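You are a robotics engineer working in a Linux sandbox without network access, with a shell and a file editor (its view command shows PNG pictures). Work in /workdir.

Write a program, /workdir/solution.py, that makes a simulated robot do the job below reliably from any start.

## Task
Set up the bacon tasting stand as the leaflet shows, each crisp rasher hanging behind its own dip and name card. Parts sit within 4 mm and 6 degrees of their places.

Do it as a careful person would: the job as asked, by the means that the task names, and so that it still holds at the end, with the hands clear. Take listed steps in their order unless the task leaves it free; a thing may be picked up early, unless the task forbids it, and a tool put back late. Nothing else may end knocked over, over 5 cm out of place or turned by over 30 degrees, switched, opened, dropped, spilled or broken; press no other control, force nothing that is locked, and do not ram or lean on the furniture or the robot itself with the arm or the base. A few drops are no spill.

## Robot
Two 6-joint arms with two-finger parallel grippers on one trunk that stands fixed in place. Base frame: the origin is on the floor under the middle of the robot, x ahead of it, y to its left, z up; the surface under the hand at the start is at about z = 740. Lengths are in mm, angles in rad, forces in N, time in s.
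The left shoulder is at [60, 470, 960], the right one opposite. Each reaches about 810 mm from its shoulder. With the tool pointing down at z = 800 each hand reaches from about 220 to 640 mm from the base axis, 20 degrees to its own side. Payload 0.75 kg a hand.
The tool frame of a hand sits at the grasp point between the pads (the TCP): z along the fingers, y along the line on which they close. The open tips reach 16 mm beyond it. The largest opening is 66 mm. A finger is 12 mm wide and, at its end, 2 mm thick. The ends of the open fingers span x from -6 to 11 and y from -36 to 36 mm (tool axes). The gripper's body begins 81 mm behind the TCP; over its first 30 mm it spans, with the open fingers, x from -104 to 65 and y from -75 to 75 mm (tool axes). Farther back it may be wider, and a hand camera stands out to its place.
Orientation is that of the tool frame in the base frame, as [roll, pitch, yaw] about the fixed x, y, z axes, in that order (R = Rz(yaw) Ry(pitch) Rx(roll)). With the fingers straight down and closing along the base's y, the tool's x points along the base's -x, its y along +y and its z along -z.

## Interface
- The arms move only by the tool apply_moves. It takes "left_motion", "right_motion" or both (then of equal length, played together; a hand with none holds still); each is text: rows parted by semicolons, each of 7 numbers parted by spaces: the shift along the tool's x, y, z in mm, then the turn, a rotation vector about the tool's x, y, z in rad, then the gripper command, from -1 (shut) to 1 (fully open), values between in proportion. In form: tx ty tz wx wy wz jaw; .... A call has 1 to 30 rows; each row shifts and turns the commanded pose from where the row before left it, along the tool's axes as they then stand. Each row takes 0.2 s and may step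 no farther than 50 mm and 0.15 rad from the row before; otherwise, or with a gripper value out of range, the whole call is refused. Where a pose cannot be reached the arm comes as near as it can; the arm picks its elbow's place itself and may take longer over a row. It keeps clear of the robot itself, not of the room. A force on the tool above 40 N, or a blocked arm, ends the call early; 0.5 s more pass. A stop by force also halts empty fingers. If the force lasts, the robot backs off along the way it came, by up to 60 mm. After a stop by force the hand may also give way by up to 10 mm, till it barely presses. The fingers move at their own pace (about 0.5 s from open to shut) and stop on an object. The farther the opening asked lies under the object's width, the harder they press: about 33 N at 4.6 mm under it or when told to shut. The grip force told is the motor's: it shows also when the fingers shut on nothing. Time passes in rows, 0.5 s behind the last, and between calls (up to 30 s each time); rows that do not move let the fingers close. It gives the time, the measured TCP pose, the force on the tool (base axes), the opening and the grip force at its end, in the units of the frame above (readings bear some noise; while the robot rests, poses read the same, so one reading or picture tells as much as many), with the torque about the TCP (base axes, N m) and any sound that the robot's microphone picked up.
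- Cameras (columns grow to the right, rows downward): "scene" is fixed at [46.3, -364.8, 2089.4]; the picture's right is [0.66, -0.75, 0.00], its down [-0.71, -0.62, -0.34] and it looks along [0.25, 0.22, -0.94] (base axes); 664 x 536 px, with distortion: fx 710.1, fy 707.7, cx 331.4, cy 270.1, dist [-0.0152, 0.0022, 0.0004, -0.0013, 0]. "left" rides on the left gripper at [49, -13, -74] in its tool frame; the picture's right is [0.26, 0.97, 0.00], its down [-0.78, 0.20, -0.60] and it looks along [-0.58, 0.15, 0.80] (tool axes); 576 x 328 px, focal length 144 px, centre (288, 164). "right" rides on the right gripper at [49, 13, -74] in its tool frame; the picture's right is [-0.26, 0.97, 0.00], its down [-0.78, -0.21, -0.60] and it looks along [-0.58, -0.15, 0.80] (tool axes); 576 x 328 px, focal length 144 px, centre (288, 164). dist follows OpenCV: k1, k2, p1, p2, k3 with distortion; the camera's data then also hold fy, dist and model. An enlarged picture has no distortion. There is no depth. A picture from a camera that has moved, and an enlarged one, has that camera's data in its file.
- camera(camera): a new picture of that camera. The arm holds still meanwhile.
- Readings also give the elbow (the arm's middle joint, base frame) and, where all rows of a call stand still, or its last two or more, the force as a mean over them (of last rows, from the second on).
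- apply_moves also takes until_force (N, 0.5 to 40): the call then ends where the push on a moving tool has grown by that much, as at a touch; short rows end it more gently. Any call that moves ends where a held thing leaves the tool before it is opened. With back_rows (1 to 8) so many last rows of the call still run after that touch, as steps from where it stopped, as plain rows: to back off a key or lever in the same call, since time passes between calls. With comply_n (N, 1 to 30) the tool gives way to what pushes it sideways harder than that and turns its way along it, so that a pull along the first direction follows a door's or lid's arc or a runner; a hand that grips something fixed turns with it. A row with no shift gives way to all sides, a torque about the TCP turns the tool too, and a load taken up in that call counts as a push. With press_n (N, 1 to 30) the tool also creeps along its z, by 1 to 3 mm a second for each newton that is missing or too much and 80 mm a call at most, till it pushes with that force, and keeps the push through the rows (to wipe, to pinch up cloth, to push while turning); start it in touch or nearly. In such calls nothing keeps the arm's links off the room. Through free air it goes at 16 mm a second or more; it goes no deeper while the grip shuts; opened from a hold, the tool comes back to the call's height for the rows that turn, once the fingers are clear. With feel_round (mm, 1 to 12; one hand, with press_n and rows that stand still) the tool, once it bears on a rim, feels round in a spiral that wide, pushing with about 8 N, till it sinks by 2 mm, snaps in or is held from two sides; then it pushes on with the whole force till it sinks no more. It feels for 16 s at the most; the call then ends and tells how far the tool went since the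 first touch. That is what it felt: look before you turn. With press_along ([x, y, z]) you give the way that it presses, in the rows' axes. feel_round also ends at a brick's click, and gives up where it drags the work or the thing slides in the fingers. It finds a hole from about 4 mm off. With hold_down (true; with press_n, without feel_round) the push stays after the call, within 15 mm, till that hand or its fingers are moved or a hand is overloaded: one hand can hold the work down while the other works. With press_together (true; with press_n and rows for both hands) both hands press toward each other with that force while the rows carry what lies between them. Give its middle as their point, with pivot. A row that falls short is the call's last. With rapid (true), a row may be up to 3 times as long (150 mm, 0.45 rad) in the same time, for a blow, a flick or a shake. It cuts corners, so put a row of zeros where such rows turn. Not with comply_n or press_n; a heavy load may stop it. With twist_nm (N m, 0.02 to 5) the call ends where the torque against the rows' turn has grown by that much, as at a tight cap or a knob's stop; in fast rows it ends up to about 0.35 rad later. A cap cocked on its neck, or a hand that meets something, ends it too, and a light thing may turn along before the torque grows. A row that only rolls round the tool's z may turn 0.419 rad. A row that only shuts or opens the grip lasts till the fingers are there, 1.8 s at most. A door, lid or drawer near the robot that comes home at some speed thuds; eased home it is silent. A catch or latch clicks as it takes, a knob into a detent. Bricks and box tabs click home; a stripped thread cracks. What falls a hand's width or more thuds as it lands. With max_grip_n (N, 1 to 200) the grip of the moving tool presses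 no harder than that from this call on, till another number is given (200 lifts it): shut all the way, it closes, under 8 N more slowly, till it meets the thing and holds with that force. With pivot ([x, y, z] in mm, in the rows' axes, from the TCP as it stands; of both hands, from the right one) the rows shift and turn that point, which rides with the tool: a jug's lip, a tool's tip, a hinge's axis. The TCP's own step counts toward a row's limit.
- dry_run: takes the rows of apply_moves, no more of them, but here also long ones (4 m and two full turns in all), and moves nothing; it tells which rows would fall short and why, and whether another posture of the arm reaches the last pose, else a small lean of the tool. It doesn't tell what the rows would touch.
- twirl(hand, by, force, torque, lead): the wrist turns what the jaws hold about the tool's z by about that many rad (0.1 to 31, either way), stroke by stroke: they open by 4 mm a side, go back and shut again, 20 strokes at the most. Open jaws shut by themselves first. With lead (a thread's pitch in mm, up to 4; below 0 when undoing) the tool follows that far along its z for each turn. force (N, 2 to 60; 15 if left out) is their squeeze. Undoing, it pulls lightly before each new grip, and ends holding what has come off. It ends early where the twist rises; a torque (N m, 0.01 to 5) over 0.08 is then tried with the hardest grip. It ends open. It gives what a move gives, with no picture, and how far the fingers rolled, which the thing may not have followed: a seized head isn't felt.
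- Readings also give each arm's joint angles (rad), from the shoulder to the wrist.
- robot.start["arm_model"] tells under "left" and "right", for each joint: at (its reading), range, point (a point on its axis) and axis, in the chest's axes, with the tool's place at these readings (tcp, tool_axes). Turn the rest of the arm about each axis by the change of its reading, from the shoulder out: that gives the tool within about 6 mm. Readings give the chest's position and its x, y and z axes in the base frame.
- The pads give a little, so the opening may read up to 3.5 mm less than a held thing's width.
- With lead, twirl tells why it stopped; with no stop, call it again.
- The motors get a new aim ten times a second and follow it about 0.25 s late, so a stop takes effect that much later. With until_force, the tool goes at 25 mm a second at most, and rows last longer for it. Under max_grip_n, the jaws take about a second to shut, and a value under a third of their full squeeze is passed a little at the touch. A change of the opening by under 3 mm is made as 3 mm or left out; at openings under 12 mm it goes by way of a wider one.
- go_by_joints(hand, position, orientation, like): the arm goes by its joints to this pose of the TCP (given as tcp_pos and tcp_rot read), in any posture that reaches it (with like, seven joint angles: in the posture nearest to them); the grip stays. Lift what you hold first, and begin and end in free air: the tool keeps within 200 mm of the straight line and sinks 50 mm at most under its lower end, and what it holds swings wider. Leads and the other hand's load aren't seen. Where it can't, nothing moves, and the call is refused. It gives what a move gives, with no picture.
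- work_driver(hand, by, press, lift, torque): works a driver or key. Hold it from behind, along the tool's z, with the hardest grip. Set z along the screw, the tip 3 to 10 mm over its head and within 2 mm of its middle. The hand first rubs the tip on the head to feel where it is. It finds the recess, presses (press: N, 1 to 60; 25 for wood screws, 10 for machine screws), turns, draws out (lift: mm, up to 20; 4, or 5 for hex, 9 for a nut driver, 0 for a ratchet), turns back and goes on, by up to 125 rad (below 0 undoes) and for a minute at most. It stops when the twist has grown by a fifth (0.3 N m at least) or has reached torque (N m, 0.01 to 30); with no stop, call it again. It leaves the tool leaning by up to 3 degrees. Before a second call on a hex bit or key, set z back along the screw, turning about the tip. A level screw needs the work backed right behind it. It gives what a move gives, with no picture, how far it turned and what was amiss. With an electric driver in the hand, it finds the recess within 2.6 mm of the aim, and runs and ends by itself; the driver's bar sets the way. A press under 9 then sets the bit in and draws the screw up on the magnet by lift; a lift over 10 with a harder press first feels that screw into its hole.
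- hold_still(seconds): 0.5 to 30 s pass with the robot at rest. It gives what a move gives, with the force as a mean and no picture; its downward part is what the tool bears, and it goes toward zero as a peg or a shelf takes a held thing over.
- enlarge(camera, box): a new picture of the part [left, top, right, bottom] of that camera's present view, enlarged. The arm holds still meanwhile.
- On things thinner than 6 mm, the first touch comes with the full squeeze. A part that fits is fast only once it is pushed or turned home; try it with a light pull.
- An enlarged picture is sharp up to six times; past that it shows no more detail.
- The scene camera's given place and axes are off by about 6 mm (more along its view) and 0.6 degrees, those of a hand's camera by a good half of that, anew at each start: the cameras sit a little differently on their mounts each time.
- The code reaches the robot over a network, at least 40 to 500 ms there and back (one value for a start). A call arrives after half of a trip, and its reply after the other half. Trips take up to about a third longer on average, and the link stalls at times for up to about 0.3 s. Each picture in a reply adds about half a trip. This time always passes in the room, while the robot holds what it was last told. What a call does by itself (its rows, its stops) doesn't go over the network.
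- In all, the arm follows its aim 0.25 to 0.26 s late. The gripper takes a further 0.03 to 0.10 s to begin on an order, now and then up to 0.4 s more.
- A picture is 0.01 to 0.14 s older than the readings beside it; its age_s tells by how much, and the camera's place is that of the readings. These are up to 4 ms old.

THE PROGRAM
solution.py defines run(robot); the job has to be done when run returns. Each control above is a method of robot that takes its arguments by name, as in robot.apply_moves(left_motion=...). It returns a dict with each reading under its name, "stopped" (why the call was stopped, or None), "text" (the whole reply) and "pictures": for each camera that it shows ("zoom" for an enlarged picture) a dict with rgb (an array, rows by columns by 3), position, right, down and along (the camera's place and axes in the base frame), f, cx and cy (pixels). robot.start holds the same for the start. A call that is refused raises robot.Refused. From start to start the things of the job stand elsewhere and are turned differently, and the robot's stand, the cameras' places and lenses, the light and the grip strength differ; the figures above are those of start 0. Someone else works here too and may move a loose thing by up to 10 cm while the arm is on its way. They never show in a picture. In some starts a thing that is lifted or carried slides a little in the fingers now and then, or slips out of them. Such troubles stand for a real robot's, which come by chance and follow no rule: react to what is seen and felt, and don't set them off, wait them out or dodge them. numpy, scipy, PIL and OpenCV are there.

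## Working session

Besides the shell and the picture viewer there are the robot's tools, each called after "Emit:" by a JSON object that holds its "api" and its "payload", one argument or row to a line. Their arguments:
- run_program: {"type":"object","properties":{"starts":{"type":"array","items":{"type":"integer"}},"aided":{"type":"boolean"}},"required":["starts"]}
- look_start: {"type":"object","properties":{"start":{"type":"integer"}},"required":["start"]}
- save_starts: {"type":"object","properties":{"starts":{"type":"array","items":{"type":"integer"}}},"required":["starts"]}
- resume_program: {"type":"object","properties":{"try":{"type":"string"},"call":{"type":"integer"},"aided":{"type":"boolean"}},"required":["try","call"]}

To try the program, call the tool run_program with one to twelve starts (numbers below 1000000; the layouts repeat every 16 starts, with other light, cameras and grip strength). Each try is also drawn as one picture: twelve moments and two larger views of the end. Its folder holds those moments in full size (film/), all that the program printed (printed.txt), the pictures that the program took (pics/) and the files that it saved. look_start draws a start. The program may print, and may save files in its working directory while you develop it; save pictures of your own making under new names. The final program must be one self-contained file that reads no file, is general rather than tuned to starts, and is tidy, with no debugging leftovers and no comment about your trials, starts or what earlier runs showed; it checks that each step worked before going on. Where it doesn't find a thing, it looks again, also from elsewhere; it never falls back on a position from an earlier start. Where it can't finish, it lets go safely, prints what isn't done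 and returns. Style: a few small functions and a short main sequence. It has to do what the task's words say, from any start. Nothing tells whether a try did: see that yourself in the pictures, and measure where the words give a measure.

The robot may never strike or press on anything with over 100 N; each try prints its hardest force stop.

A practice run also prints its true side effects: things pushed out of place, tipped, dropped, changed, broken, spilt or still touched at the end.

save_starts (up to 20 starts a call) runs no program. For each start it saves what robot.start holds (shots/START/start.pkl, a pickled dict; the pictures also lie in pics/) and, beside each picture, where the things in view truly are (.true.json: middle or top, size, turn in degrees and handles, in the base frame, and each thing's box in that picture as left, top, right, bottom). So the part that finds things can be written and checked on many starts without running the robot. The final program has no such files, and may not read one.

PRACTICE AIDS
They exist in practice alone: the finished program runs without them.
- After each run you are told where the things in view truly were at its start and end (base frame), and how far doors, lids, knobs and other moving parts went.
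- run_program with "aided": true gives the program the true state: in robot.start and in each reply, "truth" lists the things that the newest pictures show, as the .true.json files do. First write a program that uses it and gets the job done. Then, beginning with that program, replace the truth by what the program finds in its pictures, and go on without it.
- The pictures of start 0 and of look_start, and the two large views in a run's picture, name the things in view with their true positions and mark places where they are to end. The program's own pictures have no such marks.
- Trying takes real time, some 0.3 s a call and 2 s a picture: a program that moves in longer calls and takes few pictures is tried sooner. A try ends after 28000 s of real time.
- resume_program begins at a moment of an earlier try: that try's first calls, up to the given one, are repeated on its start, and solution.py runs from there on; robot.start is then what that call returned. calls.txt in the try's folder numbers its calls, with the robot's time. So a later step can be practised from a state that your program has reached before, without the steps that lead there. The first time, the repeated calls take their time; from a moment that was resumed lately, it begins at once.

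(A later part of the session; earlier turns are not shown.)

```bash
cd /workdir && ls runs && ls runs/019_start0 | head -80 && grep -v "fit the" runs/019_start0/dev.txt | cut -c1-200 | sed -n 1,140p
```

```text
002_start1
003_start0
004_start0
005_start0
005_start13
006_start10
006_start5
007_start10
008_start10
009_start10
010_start10
011_start10
012_start10
013_start0
013_start13
014_start0
015_start0
016_start0
017_start1
017_start10
017_start11
017_start12
017_start2
017_start3
017_start4
017_start5
017_start6
017_start7
017_start8
017_start9
019_start0
019_start5
calls.txt
dev.txt
film
film.png
pics
printed.txt
solution.py
v001_survey.jpg
v001_survey.pkl
v002_survey.jpg
v002_survey.pkl
v003_inspect_herb_cup.jpg
v003_inspect_herb_cup.pkl
v004_hold_herb_cup.jpg
v004_hold_herb_cup.pkl
v005_aim_herb_cup.jpg
v005_aim_herb_cup.pkl
v006_aim_herb_cup.jpg
v006_aim_herb_cup.pkl
v007_aim_herb_cup.jpg
v007_aim_herb_cup.pkl
v008_aim_herb_cup.jpg
v008_aim_herb_cup.pkl
v009_inspect_herb_cup.jpg
v009_inspect_herb_cup.pkl
v010_survey.jpg
v010_survey.pkl
v011_inspect_chilli_cup.jpg
v011_inspect_chilli_cup.pkl
v012_hold_chilli_cup.jpg
v012_hold_chilli_cup.pkl
v013_aim_chilli_cup.jpg
v013_aim_chilli_cup.pkl
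v014_inspect_chilli_cup.jpg
v014_inspect_chilli_cup.pkl
v015_survey.jpg
v015_survey.pkl
v016_inspect_pepper_cup.jpg
v016_inspect_pepper_cup.pkl
v017_hold_pepper_cup.jpg
v017_hold_pepper_cup.pkl
v018_aim_pepper_cup.jpg
v018_aim_pepper_cup.pkl
v019_aim_pepper_cup.jpg
v019_aim_pepper_cup.pkl
v020_inspect_pepper_cup.jpg
v020_inspect_pepper_cup.pkl
v021_inspect_pepper_cup.jpg
v021_inspect_pepper_cup.pkl
v022_inspect_maple_cup.jpg
v022_inspect_maple_cup.pkl
v023_hold_maple_cup.jpg
v023_hold_maple_cup.pkl
v024_aim_maple_cup.jpg
v024_aim_maple_cup.pkl
v025_aim_maple_cup.jpg
v025_aim_maple_cup.pkl
v026_inspect_maple_cup.jpg
v026_inspect_maple_cup.pkl
v027_inspect_maple_cup.jpg
v027_inspect_maple_cup.pkl
v028_survey.jpg
v028_survey.pkl
v029_inspect_herb_cup.jpg
v029_inspect_herb_cup.pkl
v030_hold_herb_cup.jpg
v030_hold_herb_cup.pkl
v031_inspect_herb_cup.jpg
v031_inspect_herb_cup.pkl
v032_inspect_herb_cup.jpg
v032_inspect_herb_cup.pkl
v033_hold_herb_cup.jpg
v033_hold_herb_cup.pkl
v034_aim_herb_cup.jpg
v034_aim_herb_cup.pkl
v035_aim_herb_cup.jpg
v035_aim_herb_cup.pkl
v036_aim_herb_cup.jpg
v036_aim_herb_cup.pkl
v037_inspect_herb_cup.jpg
  20.4 #8 SURVEY v001_survey lost [] 
      the stand est-true [15.4  2.1 -0.9] yaw 0.3 tilt 0
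  20.4 #12   cal 1 0.99 [0. 0. 0. 0. 0. 0.] [0. 0. 0. 0. 0. 0.]
  46.9 #16   cal 3 0.62 [ 0.5 -0.2 -0.3 -2.9 -1.  -0.3] [0. 0. 0. 0. 0. 0.]
  52.5 #18   cal 5 0.77 [ 0.6 -0.  -0.7 -3.  -0.9  0.2] [0. 0. 0. 0. 0. 0.]
  60.6 #21   cal 7 0.68 [ 0.4 -0.3 -0.2 -2.9 -1.2 -0.1] [0. 0. 0. 0. 0. 0.]
  67.2 #23   cal 9 0.70 [ 0.8 -1.1  0.7 -3.5 -0.7 -0.1] [0. 0. 0. 0. 0. 0.]
  74.6 #25   cal 11 0.83 [ 1.5 -0.6 -0.1 -4.1  0.1  1.1] [0. 0. 0. 0. 0. 0.]
  80.8 #27   cal 13 0.83 [ 1.5 -0.6 -0.1 -4.1  0.1  1.1] [0. 0. 0. 0. 0. 0.]
 103.3 #32   cal 15 0.84 [ 1.7 -0.6 -0.1 -4.1  0.1  1.1] [ 0.6 -0.3  0.2 -0.7 -2.3  0.3]
 110.2 #34   cal 17 0.83 [ 2.1 -0.6 -0.1 -4.1  0.1  1.1] [ 0.3 -0.  -0.  -0.5 -2.7 -0.4]
 115.2 #36   cal 19 0.83 [ 2.  -0.6 -0.1 -4.1  0.1  1.1] [ 0.3 -0.2  0.3 -0.4 -2.8 -0.4]
 120.0 #38   cal 21 0.82 [ 1.9 -0.5 -0.1 -4.1  0.1  1.1] [ 0.4 -0.1 -0.  -0.6 -2.5  0. ]
 129.0 #41   cal 23 0.82 [ 1.9 -0.5 -0.2 -4.1  0.1  1.1] [ 0.4 -0.1 -0.1 -0.5 -2.5  0.1]
 134.4 #43   cal 25 0.82 [ 1.9 -0.5 -0.2 -4.1  0.1  1.1] [ 0.4 -0.  -0.1 -0.5 -2.5  0.1]
 134.4 #43 CALIBRATED (array([ 1.5, -0.6, -0.1, -4.1,  0.1,  1.1]), array([-0.4, -0.2,  0.1]), array([ 1.7,  2.4, -2.1])) (array([ 0.4, -0. , -0.1, -0.5, -2.5,  0.1]), array([ 0.1, -0. ,  0. ]), array
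 143.6 #49 SURVEY v002_survey lost [] 
      the stand est-true [9.8 1.8 0. ] yaw 0.8 tilt 0 
      the maple cup est-true [ 7.6  2.4 -0.5] yaw 0.0 tilt 0 
      the pepper cup est-true [ 6.7  1.1 -0.7] yaw 0.0 tilt 0 
      the chilli cup est-true [ 7.3  1.2 -0.6] yaw 0.0 tilt 0 
      the herb cup est-true [ 8.2  2.7 -0.5] yaw 0.0 tilt 0 
      the rail est-true [10.1  0.2 -0.4] yaw 0.3 tilt 0
 143.6 #49 TAKE the herb cup left tilt 0 lean 0 slope 0.0 cost 0.0 at [536.3 305.7 739.5] on None cpu 48
 185.2 #53   inspect the herb cup v003_inspect_herb_cup est-true [ 4.2 -1.2  4.9] yaw 0.0 tilt 0 off [-494.7  148.8   -5.1] lean 0.6
 187.8 #54        move z 817 miss [2.3 0.6 1.3] [ 0.3 -0.3 -0.3] strain -0.47
 190.1 #55        move z 782 miss [-1.4 -3.4 -2.1] [ 0.2 -0.1 -0.7] strain -0.41
 192.0 #56        move z 782 miss [-2.6 -1.6 -1.7] [ 0.2  0.5 -0.2] strain -0.41
 193.7 #57        move z 782 miss [ 0.8 -2.5  0.2] [-0.1 -0.1 -0.2] strain -0.41
 195.5 #58        move z 782 miss [ 0.6 -1.8 -0.6] [-0.2 -0.1  0. ] strain -0.41
 197.2 #59        move z 782 miss [-1.  -0.3 -1.1] [ 0.1  0.2 -0.1] strain -0.41
 202.4 #61        move z 809 miss [-3.3  1.5 -6.2] [ 0.4  0.7 -0. ] strain -0.46
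 202.4 #62   hold gap 45.1 est-true [ 3.7 -0.5  4.9] yaw 0.0 tilt 1 v004_hold_herb_cup
 202.4 #62 PUT the herb cup left tilt 0 lean 0 slope 0.0 cost 0.3 at [405.7  35.4 750. ] on the stand
 207.9 #65   hold gap 45.1 est-true [ 4.  -1.5  2.2] yaw 0.0 tilt 0 
 207.9 #65   aim est-true [ 9.2  0.4 -2.4] yaw 1.0 tilt 0 v005_aim_herb_cup
 210.7 #66        move z 798 miss [3.2 4.2 2.3] [ 0.3 -0.3  0.2] strain -0.23
 212.6 #67        move z 798 miss [3.1 2.4 2.1] [ 0.2 -0.3  0.4] strain -0.23
 214.5 #68        move z 798 miss [3.5 1.4 2.1] [-0.  -0.5  0.5] strain -0.23
 216.4 #69        move z 798 miss [3.  1.  2.1] [-0.  -0.5  0.4] strain -0.23
 218.2 #70        move z 798 miss [2.5 0.7 2. ] [-0.  -0.2  0.5] strain -0.23
 220.5 #71        move z 790 miss [ 2.  -0.5  9.1] [-0.3 -0.4  0.1] strain -0.22
 220.5 #71   insert False
 222.4 #72        move z 811 miss [-3.6  0.2 -9.1] [0.5 0.7 0. ] strain -0.25
 222.4 #74   hold gap 45.1 est-true [ 4.7 -1.6  2.4] yaw 0.0 tilt 2 
 222.4 #74   aim est-true [10.  -0.  -0.9] yaw 1.3 tilt 0 v006_aim_herb_cup
 224.8 #75        move z 799 miss [-3.6 -3.5 -1.2] [ 0.   0.  -0.3] strain -0.20
 226.7 #76        move z 799 miss [-2.3 -1.6 -1.3] [-0.1  0.4 -0. ] strain -0.20
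 228.6 #77        move z 799 miss [-3.6  0.3 -1.2] [ 0.2  0.5 -0.1] strain -0.20
 230.3 #78        move z 799 miss [-1.4 -1.9 -0.1] [-0.1  0.2 -0.1] strain -0.20
 232.0 #79        move z 799 miss [-1.9 -0.9 -0.5] [-0.   0.1 -0.1] strain -0.20
 234.1 #80        move z 790 miss [-2.8 -2.3  6.3] [-0.2  0.1 -0.1] strain -0.19
 234.1 #80   insert False
 236.3 #81        move z 811 miss [-1.2  3.3 -4.8] [0.6 0.5 0. ] strain -0.22
 236.3 #83   hold gap 45.1 est-true [ 4.5 -1.3  2.7] yaw 0.0 tilt 1 
 236.3 #83   aim est-true [10.3  0.3 -1.3] yaw 1.3 tilt 0 v007_aim_herb_cup
 238.9 #84        move z 798 miss [-0.5 -0.9  1.1] [0.2 0.  0.1] strain -0.17
 240.6 #85        move z 798 miss [-1.2 -1.   0.6] [-0.1 -0.   0.2] strain -0.17
 242.3 #86        move z 798 miss [-1.3 -0.   1.2] [ 0.3  0.1 -0.1] strain -0.17
 244.1 #87        move z 798 miss [-0.8 -0.2  1.1] [-0.1  0.2  0.2] strain -0.17
 245.8 #88        move z 798 miss [ 0.1 -1.2  1.8] [-0.3 -0.1  0.1] strain -0.17
 248.1 #89        move z 790 miss [ 1.5 -2.5  9.6] [-0.5 -0.3  0.1] strain -0.16
 248.1 #89   insert False
 249.9 #90        move z 811 miss [-0.7  1.5 -7.6] [ 0.5  0.2 -0. ] strain -0.19
 249.9 #92   hold gap 45.1 est-true [ 4.2 -1.4  2.7] yaw 0.0 tilt 2 
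 249.9 #92   aim est-true [11.2  0.4 -1.9] yaw 1.5 tilt 0 v008_aim_herb_cup
 252.4 #93        move z 798 miss [ 2.7 -0.5  3.7] [-0.3 -0.3  0.2] strain -0.15
 254.3 #94        move z 798 miss [1.7 0.8 1.7] [-0.  -0.   0.2] strain -0.15
 256.1 #95        move z 798 miss [2.1 0.4 1.6] [-0.  -0.1  0.1] strain -0.15
 257.8 #96        move z 798 miss [1.7 0.1 1.7] [-0.1 -0.2  0.1] strain -0.15
 259.4 #97        move z 798 miss [1.5 0.3 1.6] [-0.1 -0.2  0.1] strain -0.15
 261.7 #98        move z 789 miss [ 2.  -0.2 10. ] [-0.  -0.2  0.1] strain -0.14
 261.7 #98   insert False
 263.6 #99        move z 810 miss [-2.3  0.3 -8.7] [ 0.4  0.4 -0.3] strain -0.17
 263.6 #99 PRINT the herb cup does not go into its seat
 263.6 #99 PUT the herb cup left tilt 0 lean 0 slope 0.0 cost 0.0 at [536.3 305.7 739.5] on None
 268.9 #102   hold gap 45.5 est-true [ 3.7 -1.3  4.3] yaw 0.0 tilt 1 
 271.8 #103        move z 789 miss [ 0.5 -3.   2.4] [-0.5 -0.1  0.1] strain -0.36
 273.5 #104        move z 789 miss [ 1.1 -1.7 -0.9] [-0.3 -0.3  0. ] strain -0.36
 275.2 #105        move z 789 miss [ 0.9 -1.6 -1.2] [-0.3 -0.3  0. ] strain -0.36
 276.9 #106        move z 789 miss [-0.2 -0.6 -0.2] [-0.1  0.   0. ] strain -0.36
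 279.0 #107        move z 780 miss [-0.2 -0.3  1.6] [-0.1  0.   0.1] strain -0.34
 279.0 #107   insert True
 280.9 #108        move z 774 miss [ 0.7 -0.6  5.4] [-0.2 -0.1  0.1] strain -0.33
 284.8 #110        move z 811 miss [ 0.  -0.6 -0.1] [-0.2 -0.2 -0.1] strain -0.39
 286.3 #113   inspect the herb cup v009_inspect_herb_cup est-true [ 4.1 -0.9  4.8] yaw 0.0 tilt 0 off [-497.5  157.4    0.8] lean 2.4
 298.0 #119 SURVEY v010_survey lost [] 
      the stand est-true [11.2  0.4 -1.9] yaw 1.5 tilt 0 
      the maple cup est-true [ 7.6  2.4 -0.5] yaw 0.0 tilt 0 
      the pepper cup est-true [ 6.7  1.1 -0.7] yaw 0.0 tilt 0 
      the chilli cup est-true [ 7.3  1.2 -0.6] yaw 0.0 tilt 0 
      the herb cup est-true [ 4.1 -0.9  4.8] yaw 0.0 tilt 0 
      the rail est-true [10.1  0.2 -0.4] yaw 0.3 tilt 0
 298.0 #119 TAKE the chilli cup left tilt 36 lean 0 slope 0.0 cost 1.6 at [340.4 299.2 739.4] on None cpu 50
 311.7 #123   inspect the chilli cup v011_inspect_chilli_cup est-true [ 3.6 -2.3  2. ] yaw 0.0 tilt 0 off [-427.2  -42.9   -8.5] lean 2.4
 314.3 #124        move z 811 miss [ 4.  -2.2  4.6] [-0.3 -0.9 -0.3] strain -0.29
 316.4 #125        move z 783 miss [ 0.6 -0.5  0.2] [-0.   0.3  0.2] strain -0.28
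 321.6 #127        move z 810 miss [-0.1  0.1  0.2] [-0.1  0.  -0.1] strain -0.29
 321.6 #128   hold gap 44.8 est-true [ 3.3 -0.8  3.1] yaw 0.0 tilt 0 v012_hold_chilli_cup
 321.6 #128 PUT the chilli cup left tilt 36 lean 0 slope 0.0 cost 3.0 at [ 420.8 -125.6  748.4] on the stand
 327.9 #131   hold gap 44.8 est-true [ 4.2 -1.6  2.1] yaw 0.0 tilt 2 
 327.9 #131   aim est-true [11.2  0.4 -1.9] yaw 1.5 tilt 0 v013_aim_chilli_cup
 327.9 #131   insert None
 327.9 #131 PRINT the stand is not where it was
 327.9 #131 PUT the chilli cup left tilt 36 lean 0 slope 0.0 cost 1.6 at [340.4 299.2 739.4] on None
 334.6 #134   hold gap 44.8 est-true [ 3.  -1.1  3.2] yaw 0.0 tilt 1 
 337.3 #135        move z 798 miss [-6.   0.5 -2.6] [0.4 0.7 0.1] strain -0.29
 339.2 #136        move z 798 miss [-2.2  0.6 -1. ] [0.2 0.4 0.2] strain -0.29
 340.9 #137        move z 798 miss [-1.4  0.3 -0.4] [-0.1  0.2  0.1] strain -0.29
 342.6 #138        move z 798 miss [-0.2  1.4 -0.8] [0.3 0.  0.2] strain -0.29
 344.3 #139        move z 798 miss [ 0.5 -1.   0.1] [-0.1 -0.2 -0. ] strain -0.29
 346.6 #140        move z 789 miss [ 2.4  1.2 -0.7] [ 0.  -0.   0.6] strain -0.29
 346.6 #140   insert True
 348.5 #141        move z 783 miss [ 3.2 -0.5  4.3] [-0.5 -0.5  0. ] strain -0.28
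 352.5 #143        move z 808 miss [3.2 0.  1.6] [-0.1 -0.4  0.1] strain -0.30
 354.1 #146   inspect the chilli cup v014_inspect_chilli_cup est-true [ 3.3 -1.7  3. ] yaw 0.0 tilt 0 off [-430.3  -35.    -7.2] lean 2.2
 366.2 #152 SURVEY v015_survey lost [] 
      the stand est-true [9.9 1.7 0. ] yaw 0.8 tilt 0 
      the maple cup est-true [ 7.6  2.4 -0.5] yaw 0.0 tilt 0 
      the pepper cup est-true [ 6.7  1.1 -0.7] yaw 0.0 tilt 0 
      the chilli cup est-true [ 3.3 -1.7  3. ] yaw 0.0 tilt 0 
      the herb cup est-true [ 4.1 -0.9  4.8] yaw 0.0 tilt 0 
      the rail est-true [10.1  0.2 -0.4] yaw 0.3 tilt 0
 366.2 #152 TAKE the pepper cup left tilt 20 lean 0 slope 0.0 cost 1.3 at [364.7 375.1 739.3] on None cpu 59
 383.0 #156   inspect the pepper cup v016_inspect_pepper_cup est-true [ 2.3 -1.1  3.6] yaw 0.0 tilt 0 off [-420.2  -16.9   -6.1] lean 0.5
 385.7 #157        move z 815 miss [ 3.2 -0.5  3. ] [ 0.  -0.8 -0. ] strain -0.36
 388.1 #158        move z 780 miss [ 1.6 -0.3  1.1] [ 0.  -0.   0.4] strain -0.26
 389.8 #159        move z 780 miss [ 1.9 -0.7  0.8] [-0.  -0.5  0.1] strain -0.26
 391.5 #160        move z 780 miss [ 1.7 -0.5  0.7] [ 0.1 -0.4 -0.3] strain -0.26
 393.2 #161        move z 780 miss [-0.9 -0.1 -1. ] [ 0.1  0.3 -0.2] strain -0.26
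 395.0 #162        move z 780 miss [-0.2 -0.1 -0.7] [ 0.1  0.1 -0.1] strain -0.26
 400.3 #164        move z 807 miss [-0.1  1.3  0.7] [-0.  -0.2  0.4] strain -0.34
 400.3 #165   hold gap 45.1 est-true [ 2.8 -0.7  4.2] yaw 0.0 tilt 0 v017_hold_pepper_cup
 400.3 #165 PUT the pepper cup left tilt 20 lean 0 slope 0.0 cost 1.0 at [412.6 -44.4 750. ] on the stand
 407.4 #168   hold gap 45.1 est-true [ 4.6 -1.5  1.9] yaw 0.0 tilt 2 
 407.4 #168   aim est-true [11.2  0.  -2.8] yaw 3.4 tilt 0 v018_aim_pepper_cup
 410.0 #169        move z 798 miss [3.1 1.6 2.4] [ 0.2 -0.2  0.1] strain -0.20
 411.9 #170        move z 798 miss [2.6 1.1 1.2] [-0.1 -0.1  0.1] strain -0.20
 413.6 #171        move z 798 miss [1.1 2.  1.1] [0.2 0.1 0. ] strain -0.20
 415.3 #172        move z 798 miss [0.9 0.7 0.9] [ 0.2  0.1 -0. ] strain -0.20
```

View /workdir/start0/pics/000_scene.png

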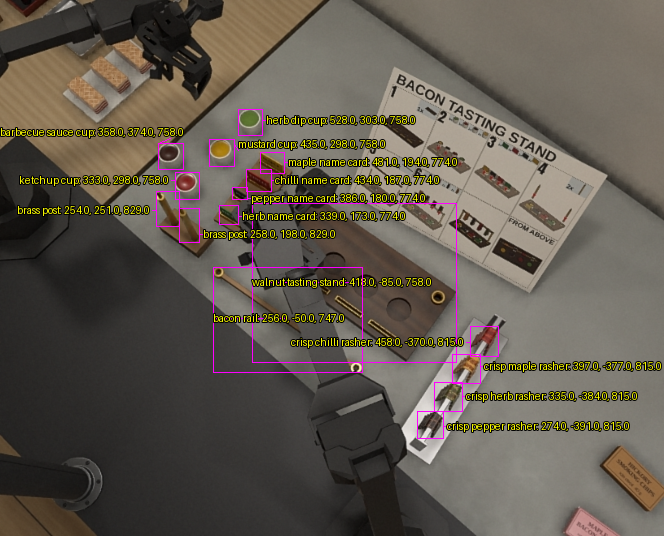

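```bash
cd /workdir && grep -v "move z" runs/019_start0/dev.txt | cut -c1-170 | awk '$1>415' | grep -v "^      the" | sed -n 1,110p; cat dev/cal5.py dev/cal6.py dev/lib.py dev/util.py
```

```text
 419.9 #174   insert False
 422.0 #177      fit the pepper cup 0.94 [ 0.5  0.1 -1.3] [-1.2 -2.8  0.4] [0.3700000047683716, 0.11999999731779099]
 422.0 #177   hold gap 45.1 est-true [ 4.9 -1.6  1.8] yaw 0.0 tilt 3 
 422.0 #177      fit the stand 0.47 [ 0.   2.4 -1.5] [0.3 0.6 1.1] 
 422.0 #177   aim est-true [14.3  0.6 -4.6] yaw 4.6 tilt 0 v019_aim_pepper_cup
 434.3 #183   insert True
 441.5 #189      fit the stand 0.46 [ 0.4 -1.1 -0.4] [ 0.2  0.4 -0.5] 
 441.5 #189      fit the pepper cup 0.86 [ 0.  -4.6  3.6] [-0.6 -2.7  0. ] [0.4000000059604645, 0.15000000596046448]
 441.5 #189      fit the pepper cup 0.93 [-2.  -2.   3.6] [-0.1 -2.7  0. ] [0.38999998569488525, 0.15000000596046448]
 441.5 #189   inspect the pepper cup v020_inspect_pepper_cup est-true [ 4.7 -1.5  2.1] yaw 0.0 tilt 0 off [-0.1 -4.6  3.7] lean 2.7
 441.5 #189 TAKE the pepper cup right tilt 0 lean 0 slope 0.0 cost 0.0 at [408.9 -47.5 750.1] on the stand cpu 60
 472.4 #197      fit the stand 0.88 [-2.3 -0.3  3.7] [-0.7 -2.7 -3.3] 
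 472.4 #197      fit the pepper cup 0.93 [ 0.3  4.9 -4.1] [-0.3  1.2 -0. ] [0.4699999988079071, 0.14000000059604645]
 472.4 #197      fit the pepper cup 0.93 [-2.2  0.7 -4. ] [-0.2  1.1  0. ] [0.4699999988079071, 0.14000000059604645]
 472.4 #197   inspect the pepper cup v021_inspect_pepper_cup est-true [9.2 0.9 1.8] yaw 0.0 tilt 0 off [ 0.4  0.3 -0.4] lean 1.6
 472.4 #197 TAKE the maple cup left tilt 0 lean 0 slope 0.0 cost 0.1 at [442.6 300.4 739.5] on None cpu 61
 497.9 #204      fit the maple cup 0.97 [-3.9 -3.2  4.6] [ 0.1 -0.3  0. ] [1.0099999904632568, 0.7699999809265137]
 497.9 #204      fit the maple cup 0.96 [-1.7  1.2  4.6] [ 0.1 -0.3 -0. ] [1.0099999904632568, 0.7699999809265137]
 497.9 #204   inspect the maple cup v022_inspect_maple_cup est-true [ 3.5 -0.9  4.1] yaw 0.0 tilt 0 off [-259.    53.9   -7.1] lean 0.2
 507.8 #209      fit the maple cup 0.77 [0.2 0.1 0.2] [-0.1 -0.6 -0. ] [0.8899999856948853, 0.6200000047683716]
 507.8 #209   hold gap 45.1 est-true [ 3.7 -1.3  4.5] yaw 0.0 tilt 1 v023_hold_maple_cup
 507.8 #209 PUT the maple cup left tilt 0 lean 0 slope 0.0 cost 0.3 at [406.3  34.5 750.4] on the stand
 512.9 #212      fit the maple cup 0.93 [-0.1  0.   0.3] [ 0.2 -0.   0. ] [1.100000023841858, 0.9800000190734863]
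 512.9 #212   hold gap 45.1 est-true [ 4.5 -1.6  1.9] yaw 0.0 tilt 1 
 512.9 #212      fit the stand 0.75 [ 1.  -1.2 -2.2] [-0.7 -0.   0.3] 
 512.9 #212   aim est-true [ 9.7 -0.  -2.2] yaw 1.0 tilt 0 v024_aim_maple_cup
 524.6 #218   insert False
 526.7 #221      fit the maple cup 0.93 [ 0.3  0.1 -1.2] [-1.3 -1.2 -0. ] [1.1799999475479126, 1.0299999713897705]
 526.7 #221   hold gap 45.5 est-true [ 4.8 -1.9  1.8] yaw 0.0 tilt 1 
 526.7 #221      fit the stand 0.80 [0.3 0.1 1. ] [-0.8 -0.1  0.2] 
 526.7 #221   aim est-true [10.4 -0.2 -1.2] yaw 1.2 tilt 0 v025_aim_maple_cup
 538.0 #227   insert True
 545.2 #233      fit the stand 0.67 [ 0.   0.5 -1.2] [-0.4  0.5  0.5] 
 545.2 #233      fit the maple cup 0.95 [ 0.5 -3.4  2.2] [ 2.1 -0.5  0. ] [1.4299999475479126, 1.2100000381469727]
 545.2 #233      fit the maple cup 0.96 [-1.4  1.3  2.3] [ 2.2 -0.3  0. ] [1.4299999475479126, 1.2100000381469727]
 545.2 #233   inspect the maple cup v026_inspect_maple_cup est-true [ 4.4 -1.7  2.3] yaw 0.0 tilt 0 off [ 0.4 -3.4  2.2] lean 2.2
 545.2 #233 TAKE the maple cup left tilt 0 lean 0 slope 0.0 cost 0.3 at [402.5  32.4 750.3] on the stand cpu 62
 551.2 #236      fit the stand 0.57 [-0.2  0.6 -0.5] [ 0.2 -0.2 -0.2] 
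 551.2 #236      fit the maple cup 0.93 [ 0.3 -0.6  0.6] [-0.2  0.1  0. ] [1.7699999809265137, 1.4900000095367432]
 551.2 #236      fit the maple cup 0.93 [ 0.3 -0.6  0.6] [-0.2  0.1  0. ] [1.7699999809265137, 1.4900000095367432]
 551.2 #236   inspect the maple cup v027_inspect_maple_cup est-true [ 4.9 -1.3  1.8] yaw 0.0 tilt 0 off [ 0.4 -3.4  2.2] lean 2.2
 551.2 #236 PRINT the maple cup is not where it was
 566.7 #243 SURVEY v028_survey lost [] 
 566.7 #243 TAKE the herb cup left tilt 0 lean 0 slope 0.0 cost 0.0 at [537.3 305.1 744.8] on None cpu 69
 585.8 #247      fit the herb cup 0.93 [-0.2  0.2  0.2] [ 0.1 -0.1  0. ] [0.3799999952316284, 0.5400000214576721]
 585.8 #247      fit the herb cup 0.93 [-0.2  0.2  0.2] [ 0.1 -0.1  0. ] [0.3799999952316284, 0.5400000214576721]
 585.8 #247   inspect the herb cup v029_inspect_herb_cup est-true [ 3.9 -0.8  5. ] yaw 0.0 tilt 0 off [-498.1  156.2   -0.1] lean 2.2
 595.5 #252      fit the herb cup 0.67 [0.7 0.2 1.2] [-0.  -0.3 -0. ] [0.27000001072883606, 0.38999998569488525]
 595.5 #252   hold gap 45.1 est-true [ 3.7 -0.8  4.5] yaw 0.0 tilt 1 v030_hold_herb_cup
 595.5 #252 PUT the herb cup left tilt 0 lean 0 slope 0.0 cost 0.0 at [290.  90. 740.] on None
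 601.3 #255      fit the herb cup 0.93 [-0.   0.   0.7] [ 0.1 -0.   0. ] [0.41999998688697815, 0.7599999904632568]
 601.3 #255   hold gap 45.1 est-true [ 4.5 -1.3  1.2] yaw 0.0 tilt 1 
 611.4 #260   insert True
 618.7 #266      fit the herb cup 0.95 [1.  0.2 1.8] [ 0.1 -0.3  0. ] [0.5199999809265137, 0.8500000238418579]
 618.7 #266      fit the herb cup 0.95 [1.  0.2 1.8] [ 0.1 -0.3  0. ] [0.5199999809265137, 0.8500000238418579]
 618.7 #266   inspect the herb cup v031_inspect_herb_cup est-true [ 4.9 -1.9  1.8] yaw 0.0 tilt 0 off [-307.4 -109.3   -8.9] lean 1.8
 618.7 #266 TAKE the herb cup right tilt 10 lean 0 slope 0.0 cost 2.1 at [291.   90.2 741.8] on None cpu 71
 648.6 #273      fit the herb cup 0.29 [-1.4  0.8 -2.6] [-0.1 -0.3  0. ] [0.5099999904632568, 0.8299999833106995]
 648.6 #273      fit the herb cup 0.93 [ 0.5 -1.5 -0.9] [-0.1 -0.1 -0. ] [0.5099999904632568, 0.8299999833106995]
 648.6 #273   inspect the herb cup v032_inspect_herb_cup est-true [9.8 1.1 0.8] yaw 0.0 tilt 0 off [-309.8 -104.    -9.7] lean 1.9
 665.9 #282      fit the herb cup 0.88 [-1.4 -0.2  0.7] [ 0.1  0.3 -0. ] [0.5, 0.7699999809265137]
 665.9 #282   hold gap 45.1 est-true [9.1 1.1 0.7] yaw 0.0 tilt 1 v033_hold_herb_cup
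 665.9 #282 PUT the herb cup right tilt 10 lean 0 slope 0.0 cost 0.3 at [ 429.2 -205.4  746. ] on the stand
 672.5 #285      fit the herb cup 0.94 [-0.1 -0.   0.2] [-0.2  0.1  0. ] [0.4099999964237213, 0.7599999904632568]
 672.5 #285   hold gap 45.1 est-true [9.8 0.6 1.6] yaw 0.0 tilt 2 
 672.5 #285      fit the stand 0.92 [-0.9 -3.8  4.5] [ 1.6 -0.3 -0.7] 
 672.5 #285   aim est-true [9.5 0.6 0.7] yaw 0.7 tilt 0 v034_aim_herb_cup
 684.2 #291   insert False
 686.3 #294      fit the herb cup 0.94 [0. 0. 0.] [-0.1  0.1  0. ] [0.4000000059604645, 0.7300000190734863]
 686.3 #294   hold gap 45.1 est-true [10.1  1.3  0.9] yaw 0.0 tilt 0 
 686.3 #294      fit the stand 0.90 [-0.3 -0.1  0.2] [-0.  -0.1 -0. ] 
 686.3 #294   aim est-true [9.5 0.9 0.8] yaw 0.7 tilt 0 v035_aim_herb_cup
 691.0 #296   insert False
 693.1 #299      fit the herb cup 0.93 [-0.1  0.  -0. ] [-0.  -0.9  0. ] [0.4000000059604645, 0.7400000095367432]
 693.1 #299   hold gap 45.1 est-true [9.4 1.  0.9] yaw 0.0 tilt 1 
 693.1 #299      fit the stand 0.90 [ 0.1 -0.1 -0.1] [ 0.1 -0.1  0. ] 
 693.1 #299   aim est-true [9.4 0.8 0.6] yaw 0.7 tilt 0 v036_aim_herb_cup
 698.3 #301   insert True
 705.8 #307      fit the stand 0.95 [ 0.2 -0.   0.1] [-0.2  0.  -0. ] 
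 705.8 #307      fit the herb cup 0.95 [-0.4  1.7 -1.3] [ 0.5  0.2 -0. ] [0.5899999737739563, 1.0199999809265137]
 705.8 #307      fit the herb cup 0.95 [-0.4  1.7 -1.3] [ 0.5  0.2 -0. ] [0.5899999737739563, 1.0199999809265137]
 705.8 #307   inspect the herb cup v037_inspect_herb_cup est-true [9.7 1.5 1.4] yaw 0.0 tilt 0 off [-0.4  1.7 -1.3] lean 0.5
 705.8 #307 TAKE the chilli cup left tilt 36 lean 0 slope 0.0 cost 1.6 at [344.4 299.3 743. ] on None cpu 72
 729.5 #313      fit the chilli cup 0.84 [-0.   0.2  0.2] [ 0.2 -0.   0. ] [0.800000011920929, 0.009999999776482582]
 729.5 #313      fit the chilli cup 0.83 [-0.   2.4  0.3] [ 0.2 -0.1 -0. ] [0.800000011920929, 0.019999999552965164]
 729.5 #313   inspect the chilli cup v038_inspect_chilli_cup est-true [ 3.3 -1.6  3.3] yaw 0.0 tilt 0 off [-429.4  -39.3   -7.4] lean 0.5
 746.5 #322      fit the chilli cup 0.91 [-0.7  0.2 -0.1] [-0.   0.1  0. ] [0.800000011920929, 0.09000000357627869]
 746.5 #322   hold gap 45.1 est-true [ 2.7 -1.4  3.5] yaw 0.0 tilt 1 v039_hold_chilli_cup
 746.5 #322 PUT the chilli cup left tilt 36 lean 0 slope 0.0 cost 2.8 at [ 418.7 -125.2  750.7] on the stand
 750.6 #323 REPLY stopped in row 10 (left hand): the held thing left the tool; the commanded pose is now the measured one ['stopped in row 10 (left hand): the held thing 
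 750.6 #323 PRINT the left arm was stopped: stopped in row 10 (left hand): the held thing left the tool; the commanded pose is now the measured one
 750.6 #323 PUT the chilli cup left tilt 36 lean 0 slope 0.0 cost 1.6 at [344.4 299.3 743. ] on None
 754.4 #326      fit the chilli cup 0.09 [-2.1  1.   5.4] [-0.4 -2.6  0.3] [0.07000000029802322, 0.07000000029802322]
 754.4 #326   hold gap 0.0 est-true [146.3 -28.5  23.9] yaw 0.0 tilt 90 v040_hold_chilli_cup
 754.4 #326   insert None
 754.4 #326 PRINT the chilli cup is not in the fingers
 768.2 #333 SURVEY v041_survey lost ['the chilli cup'] 
 777.3 #335 SURVEY v042_survey lost ['the chilli cup']
 791.1 #338 SURVEY v043_survey lost ['the chilli cup']
 806.4 #342 SURVEY v044_survey lost ['the chilli cup']
 823.2 #347 SURVEY v045_survey lost ['the chilli cup']
 841.2 #352 SURVEY v046_survey lost ['the chilli cup']
 860.2 #357 SURVEY v047_survey lost ['the chilli cup']
 860.2 #357 TAKE the maple cup left tilt 0 lean 0 slope 0.0 cost 0.1 at [405.9  36.9 750.9] on the stand cpu 83
 885.7 #364      fit the stand 0.67 [ 1.9 -2.4 -0.9] [0.3 0.5 0.4] 
 885.7 #364      fit the maple cup 0.96 [ 2.2 -1.   0.5] [-0.6  0.  -0. ] [1.440000057220459, 1.309999942779541]
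 885.7 #364      fit the maple cup 0.96 [ 0.  -0.7  0.4] [-0.5 -0.1 -0. ] [1.440000057220459, 1.309999942779541]
 885.7 #364   inspect the maple cup v048_inspect_maple_cup est-true [ 4.7 -1.6  2.4] yaw 0.0 tilt 0 off [-0.4 -0.4  0.7] lean 0.5
 885.7 #364 PRINT the chilli cup is not in sight
 900.8 #371 SURVEY v049_survey lost ['the chilli cup'] 
from lib import *
import json,sys,os
class Rob:
    def __init__(s,k):s.start=pickle.load(open(f'../shots/{k}/start.pkl','rb'))
def pics(run):
    out=[]
    for f in sorted(glob.glob(f'../runs/{run}/pics/*.json')):
        if '.true' in f or '/000_' in f:continue
        j=json.load(open(f));j['file']=f[:-5]+'.png';j['cam']=f[:-5].split('_')[-1];out.append(j)
    return out
def rgb(p):return dict(p,rgb=cv2.imread(p['file'])[:,:,::-1])
def harness(run,k,n=6):
    w=World(Rob(k));P=pics(run);t=[t for t in saved(run,1)[2] if 'stand' in t['name']][0];S=at(*t['centre'][:2],740,t['yaw']*DEG);looks=[]
    for arm in w.arms:
        for p in [p for p in P if p['cam']==arm.side][:n]:
            q=arm.angles_at(matrix_of(p)@inv(arm.given_mount));looks.append((arm,q,View(rgb(p),matrix_of(p),fingers(arm.pose_at(q),66))))
    return w,S,looks
if __name__=='__main__':
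  for run,k in(('019_start0',0),('019_start5',5)):
    w,S,looks=harness(run,k)
    for tight in (1,0):
        doubt=np.r_[[.005,.5,.5] if tight else [.02,15,15],([.03]*6+[.006]*3+[4]*3)*2]
        if tight:x=0*doubt
        stand=lambda x:S@at(x[1],x[2],0,x[0]);sight=[]
        for i,(arm,q,view) in enumerate(looks):
            own=3+12*(arm.side=='right')
            tool=lambda x,view=view,arm=arm,own=own:view.T@inv(arm.given_mount@twist(x[own+6:]))
            sight+=[(view,GRIPPER,tool),(view,w.stand,lambda x,tool=tool,arm=arm,q=q,own=own:tool(x)@inv(arm.pose_at(q+x[own:own+6]))@stand(x))]
            if tight:
                if i%6==0:x=first_guess(*sight[-1],x,doubt,slice(own+3,own+6))
                sh,x=adjust(sight,x,doubt,8)
        sh,x=adjust(sight,x,doubt,4);sh,x=adjust(sight,x,doubt,4)
        print(run,'tight',tight,'%.2f'%sh,x[0]/DEG,x[1:3],'\n',x[3:12]/DEG,x[12:15],'\n',x[15:24]/DEG,x[24:])
        ims=[]
        for (view,_,place),(arm,q,_) in zip(sight[1::2],looks):
            T=place(x);s0=adjust([(view,w.stand,place)],x,doubt*1e-4,1)[0];s,U=fit([view],w.stand,T,(2,2,2,8,8,8),5);D=T@inv(U)
            if tight:print('   ',arm.side,q,'%.2f %.2f'%(s0,s),(D@view.T-view.T)[:3,3],rotvec(D[:3,:3])/DEG,'at stand',(T-U)[:3,3]);w.stand.T=T;ims+=show([view],[w.stand],None,1)
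        if tight and k==0:sheet(ims,3)
from cal5 import *
for run,k in(('006_start10',10),('006_start5',5)):
    L=load(run);w=World(Rob(k));t=[t for t in L[0]['truth'] if 'stand' in t['name']][0];S=at(*t['centre'][:2],740,t['yaw']*DEG)
    X,S2=pickle.load(open('../tmp/cal.pkl','rb'))[run]
    doubt=np.r_[.02,15,15,([.03]*6+[.006]*3+[4]*3)*2];d=inv(S)@S2;x=np.r_[yaw_of(d),d[:2,3],X['left'],X['right']]
    stand=lambda x:S@at(x[1],x[2],0,x[0])
    for sel in (0,1):
      sight=[];looks=[]
      for arm in w.arms:
        own=3+12*(arm.side=='right')
        for p in [p for p in L if p['cam']==arm.side and 'r' in p][sel::2]:
            q=arm.angles_at(matrix_of(p)@inv(arm.given_mount));view=View(p,matrix_of(p),fingers(arm.pose_at(q),66));looks.append((arm,q,view))
            tool=lambda x,view=view,arm=arm,own=own:view.T@inv(arm.given_mount@twist(x[own+6:]))
            sight+=[(view,w.stand,lambda x,tool=tool,arm=arm,q=q,own=own:tool(x)@inv(arm.pose_at(q+x[own:own+6]))@stand(x))]
      sh,x=adjust(sight,x,doubt,4)
      print(run,len(sight),'f',round(looks[0][2].f),'%.2f'%sh,x[0]/DEG,x[1:3],'\n',x[3:12]/DEG,x[12:15],'\n',x[15:24]/DEG,x[24:])
      R=[]
      for (view,_,place),(arm,q,_) in zip(sight,looks):
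            T=place(x);s,U=fit([view],w.stand,T,(2,2,2,8,8,8),3);D=T@inv(U);R.append(np.r_[(D@view.T-view.T)[:3,3],rotvec(D[:3,:3])/DEG,(T-U)[:3,3]])
            if sel and k==10 and len(R)%2:print('   ',arm.side,q,'%.2f'%s,R[-1])
      print('  mean',np.mean(R,0),'\n  std',np.std(R,0))
# the program's parts, for offline work
import glob,time
from util import *
exec(''.join(open(f).read() for f in sorted(glob.glob('/workdir/src/[a-z]_*.py'))))
def overlay(view,thing,T,im=None,reach=2):
    im=gam(np.clip(view.rgb,0,255)) if im is None else im
    E=view.edges(thing,T)
    if len(E):
        u,_=view.normals(E,T);m,n,f=view.match(E,T,reach)
        for a,b,c in zip(u,m,f):cv2.circle(im,tuple((a*16).astype(int)),14,(0,255,0) if c and norm(a-b)<1.2 else (255,0,255),-1,cv2.LINE_AA,4)
    return im
def crop(view,thing,T,size=(400,300),reach=2,label=''):
    E=np.vstack(thing.kind.edges(carry(inv(T),view.T[:3,3])));u=view.pixels(carry(T,E[:,:3]));u=np.clip(u,0,view.rgb.shape[1::-1])
    c=(u.min(0)+u.max(0))/2;s=min(np.array(size)/(np.ptp(u,axis=0)*1.2+20));A=np.array([[s,0,size[0]/2-s*c[0]],[0,s,size[1]/2-s*c[1]]])
    im=cv2.warpAffine(gam(np.clip(view.rgb,0,255)),A,size,flags=cv2.INTER_CUBIC);E=view.edges(thing,T)
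    if len(E):
        u,_=view.normals(E,T);m,n,f=view.match(E,T,reach)
        for a,b,k in zip(u,m,f):cv2.circle(im,tuple(((a*s+A[:,2])*16).astype(int)),16,(0,255,0) if k and norm(a-b)<1.2 else (255,0,255),-1,cv2.LINE_AA,4)
    cv2.putText(im,label,(4,16),0,.5,(255,255,0),1,cv2.LINE_AA);return im
KINDS={k.name:k for k in (STAND,LEAFLET,RACK,HOLDER,BLOCK,CUP,CARD,POST,RAIL,RASHER)}
def saved(run,n):
    f=glob.glob(f'/workdir/runs/{run}/v{n:03d}_*.pkl')[0];d=pickle.load(open(f,'rb'));things=[]
    for name,label,T,known,sup in d['things']:
        t=Thing(KINDS[name],label);t.T,t.lost=T,not known;things.append(t)
    for t,x in zip(things,d['things']):t.support=None if x[4] is None else things[x[4]]
    B=TRUNK+[b for t in things if t.known for b in t.bodies()]
    views=[View(dict(v,rgb=cv2.imdecode(v['rgb'],1)),v['T'],fingers(*v['hands']) if v['hands'] else [],B) for v in d['views']]
    return views,things,d['truth']
def show(views,things,name='a',k=1.5):
    ims=[]
    for v in views:
        im=cv2.resize(gam(np.clip(v.rgb,0,255)),None,fx=k,fy=k,interpolation=cv2.INTER_CUBIC)
        for thing in things:
            E=v.edges(thing,thing.T)
            if len(E):
                u,_=v.normals(E,thing.T);m,n,f=v.match(E,thing.T,2)
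                for a,b,c in zip(u,m,f):cv2.circle(im,tuple((((a+.5)*k-.5)*16).astype(int)),16,(0,255,0) if c and norm(a-b)<1.2 else (255,0,255),-1,cv2.LINE_AA,4)
        ims.append(im)
    if name:sheet(ims,2,name)
    return ims
import pickle,cv2,numpy as np
np.set_printoptions(precision=2,suppress=True,linewidth=170)
def load(d): return pickle.load(open(f'/workdir/runs/{d}/log.pkl','rb'))
def sheet(ims,cols,name='a',scale=1):
    h=max(i.shape[0] for i in ims);w=max(i.shape[1] for i in ims)
    n=(len(ims)+cols-1)//cols
    S=np.zeros((n*h,cols*w,3),np.uint8)
    for k,i in enumerate(ims):
        S[k//cols*h:k//cols*h+i.shape[0],k%cols*w:k%cols*w+i.shape[1]]=i
    if scale!=1:S=cv2.resize(S,None,fx=scale,fy=scale,interpolation=cv2.INTER_AREA if scale<1 else cv2.INTER_CUBIC)
    cv2.imwrite(f'/workdir/tmp/{name}.png',S[:,:,::-1])
def gam(i,g=0.65): return (255*(i/255.)**g).astype(np.uint8)
def proj(p,P):
    d=np.atleast_2d(P)-p['position'];z=d@p['along']
    return np.stack([d@p['right']/z*p['f']+p['cx'],d@p['down']/z*p['f']+p['cy']],1)
def ray(p,uv):
    uv=np.atleast_2d(uv).astype(float)
    return p['along']+np.outer((uv[:,0]-p['cx'])/p['f'],p['right'])+np.outer((uv[:,1]-p['cy'])/p['f'],p['down'])
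def onz(p,uv,z):
    d=ray(p,uv);return p['position']+d*((z-p['position'][2])/d[:,2])[:,None]
def rect(p,c,yaw,z,xr,yr,s,grid=10):
    y=np.radians(yaw);ex=np.array([np.cos(y),np.sin(y),0]);ey=np.array([-np.sin(y),np.cos(y),0])
    X,Y=np.meshgrid(np.arange(xr[0],xr[1],1/s),np.arange(yr[1],yr[0],-1/s))
    P=np.array([c[0],c[1],z])+X.reshape(-1,1)*ex+Y.reshape(-1,1)*ey
    uv=proj(p,P).astype(np.float32).reshape(*X.shape,2)
    im=gam(cv2.remap(p['rgb'],uv[...,0],uv[...,1],cv2.INTER_CUBIC))
    if grid:
        for x in range(int(np.ceil(xr[0]/grid))*grid,xr[1],grid):
            for yy in range(int(np.ceil(yr[0]/grid))*grid,yr[1],grid):
                cv2.circle(im,(int((x-xr[0])*s),int((yr[1]-yy)*s)),1,(0,255,255) if x and yy else (255,0,255),-1)
    return im
```

View /workdir/runs/019_start0/v005_aim_herb_cup.jpg

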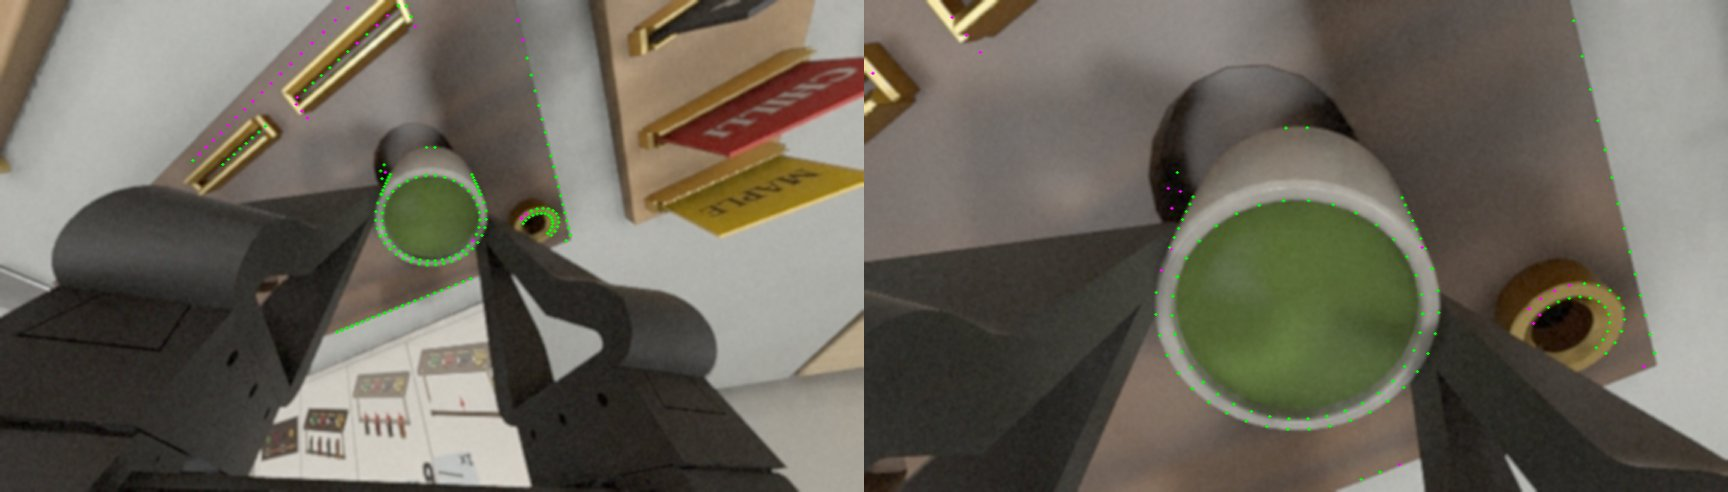

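```bash
cd /workdir && ls runs/019_start0/film; sed -n 318,328p runs/019_start0/calls.txt | cut -c1-1500; cat dev/p_servo.py; sed -n 1,65p dev/p_survey.py
```

```text
00_0s.png
01_46s.png
02_75s.png
03_120s.png
04_202s.png
05_285s.png
06_366s.png
07_508s.png
08_702s.png
09_931s.png
10_1039s.png
11_1195s.png
318 739.3 s apply_moves
319 741.0 s apply_moves
320 743.7 s apply_moves
321 746.5 s apply_moves
322 746.7 s enlarge
323 750.6 s apply_moves
324 754.4 s apply_moves
325 754.6 s camera
326 754.9 s enlarge
327 756.7 s apply_moves
328 763.5 s apply_moves


import pickle
np.set_printoptions(precision=1,suppress=True,linewidth=200)
def run(robot):
    a=Arm(robot,'right')
    T=a.unpolar([.5,450,40,.3,0,0])
    a.follow(a.arc(a.tool,T));a.follow(line(a.tool,T))
    q0=a.angles_at(T);LOG={}
    for tag,row,n in(('rz',[0,0,0,0,0,.0015],36),('ry',[0,0,0,0,.001,0],36),('tz',[0,0,.3,0,0,0],36)):
        LOG[tag]=[]
        for i in range(n):
            r=robot.apply_moves(right_motion=' '.join(map(str,row))+' 1');q1=Arm.read(a,r) or a.q
            r=robot.hold_still(seconds=2);a.read(r);a.command=a.command@twist(np.array(row)[[3,4,5,0,1,2]])
            LOG[tag].append((a.q-q0,a.angles_at(a.command)-q0,a.command,a.reading,a.q,r['right_force'],r['right_ft_torque'],q1-q0))
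    pickle.dump(LOG,open('log.pkl','wb'))
    print(r['text'][:900])


import pickle
def jac(a,q):
    return np.array([(a.pose_at(q+d)[:3,3]-a.pose_at(q)[:3,3])/1e-5 for d in np.eye(6)*1e-5]).T
NOISE=np.array([1.2,1.5,1.5,3,4,4])*1e-3
class A2(Arm):
    way=np.zeros(6);LOG=None
    def go(self,qs,relax=0,hold=1,slow=1,freeze=False,tag=''):
        rows,start,last,way=[],self.q,self.q,self.way.copy();moved=np.zeros(6,bool)
        for q in qs:
            moving=abs(q-last)>5e-4;moved|=moving
            way,last=np.where(moving,np.sign(q-last),way),np.where(moving,q,last)
            aim=q+self.lag[:,0]+np.where(moved,way,0)*self.lag[:,1]
            if freeze:aim[3:]=self.angles_at(self.command)[3:];moved[3:]=False
            C=self.pose_at(aim)
            for T in line(self.command,C,45 if slow==1 else 2.5):rows+=rows_between(self.command,T,1);self.command=T
        rows+=rows_between(self.command,self.command,1)*hold
        if relax:
            c=aim-np.where(moved,way,0)*self.lag[:,1]
            for k in range(1,relax+1):
                T=self.pose_at(aim+(c-aim)*k/relax);rows+=rows_between(self.command,T,1);self.command=T
        self.send(rows);self.way=way
        d=min(norm(q-start),1);self.lag_doubt=self.lag_doubt+np.diag([5e-4+4e-3*d,1e-4+5e-4*d])**2
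        for j in np.flatnonzero(moved):
            h,P=np.array([1,way[j]]),self.lag_doubt[j];g=P@h/(h@P@h+NOISE[j]**2)
            self.lag[j]+=g*(aim[j]-self.q[j]-h@self.lag[j]);self.lag_doubt[j]=P-np.outer(g,h@P)
        self.LOG.append(dict(tag=tag,start=start,want=q,aim=aim,cmd=self.angles_at(self.command),q=self.q,way=way*moved,lag=self.lag.copy(),err=self.pose_at(self.q)[:3,3]-self.pose_at(q)[:3,3]))
    def to(self,T,**k): self.go([self.angles_at(P) for P in line(self.tool,T)],**k)
    def big(self,T,**k):
        q=self.q.copy();q[:3]+=np.linalg.solve(jac(self,q)[:,:3],T[:3,3]-self.tool[:3,3]);self.go([q],**k)
    def shift(self,d,tag,T):
        C=at(*d)@self.command;s=self.q;self.send(rows_between(self.command,C,1)+rows_between(C,C,1));self.command=C
        self.LOG.append(dict(tag=tag,start=s,aim=self.angles_at(C),cmd=self.angles_at(C),q=self.q,err=self.tool[:3,3]-T[:3,3]))
def run(robot):
    LOG=[]
    arms=[Arm(robot,'left'),A2(robot,'right')]
    for a in arms:
        up=a.tool.copy();up[2,3]=1070
        a.follow(line(a.tool,up)+a.arc(up,a.parked),learn=False)
    def snap(box):
        r=robot.enlarge(camera='scene',box=[int(v) for v in box]);p=dict(r['pictures']['zoom']);p['truth']=r.get('truth');p['box']=box;LOG.append(p);return p
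    for b in[(0,0,332,268),(332,0,664,268),(0,268,332,536),(332,268,664,536),(0,0,664,536)]:snap(b)
    p=LOG[-1]
    for P in([760,-150,860],[470,-470,800]):
        t=[t for t in p['truth'] if 'stand' in t['name']][0]['centre'];d=np.array(P)+[0,t[1]+120,0]-p['position'];z=d@p['along']
        u=np.clip(d@p['right']/z*p['f']+p['cx'],111,553);v=np.clip(d@p['down']/z*p['f']+p['cy'],90,446);snap((u-110,v-89,u+110,v+89))
    pickle.dump(LOG,open('log.pkl','wb'))
    rng=np.random.default_rng(int(robot.start['right_tcp_pos'][0]*10));a.LOG=[]
    for trial in range(12):
        s='ABCDEF'[trial%6]
        T=a.unpolar([rng.uniform(.5,.9),rng.uniform(430,520),20,rng.uniform(-1.2,1.2),0,rng.uniform(-.3,0)]);up=at(0,0,50)@T
        a.go([a.angles_at(P) for P in a.arc(a.tool,up)+line(up,T)],tag=s+'in',relax=3*(s=='B'))
        T=at(*rng.normal(0,1.5,2),-8)@T
        for i in range(5):
            tag=s+str(i)
            if i==4:T=at(0,0,-5)@T
            if s=='A':a.to(T,tag=tag)
            if s=='B':a.to(T,tag=tag,relax=3,slow=2)
            if s=='C':a.big(T,tag=tag,freeze=True)
            if s=='D':a.shift((T[:3,3]-a.tool[:3,3])*1.3 if i<4 else [0,0,-5],tag,T)
            if s=='E':a.go([a.angles_at(P) for P in([at(0,0,8)@T] if 0<i<4 else [])+[at(0,0,3)@T,T]],tag=tag)
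            if s=='F':
                T[2,3]-=2*(i<4);a.big(T,tag=tag,freeze=True,slow=2)
    pickle.dump(a.LOG,open('servo.pkl','wb'))
```

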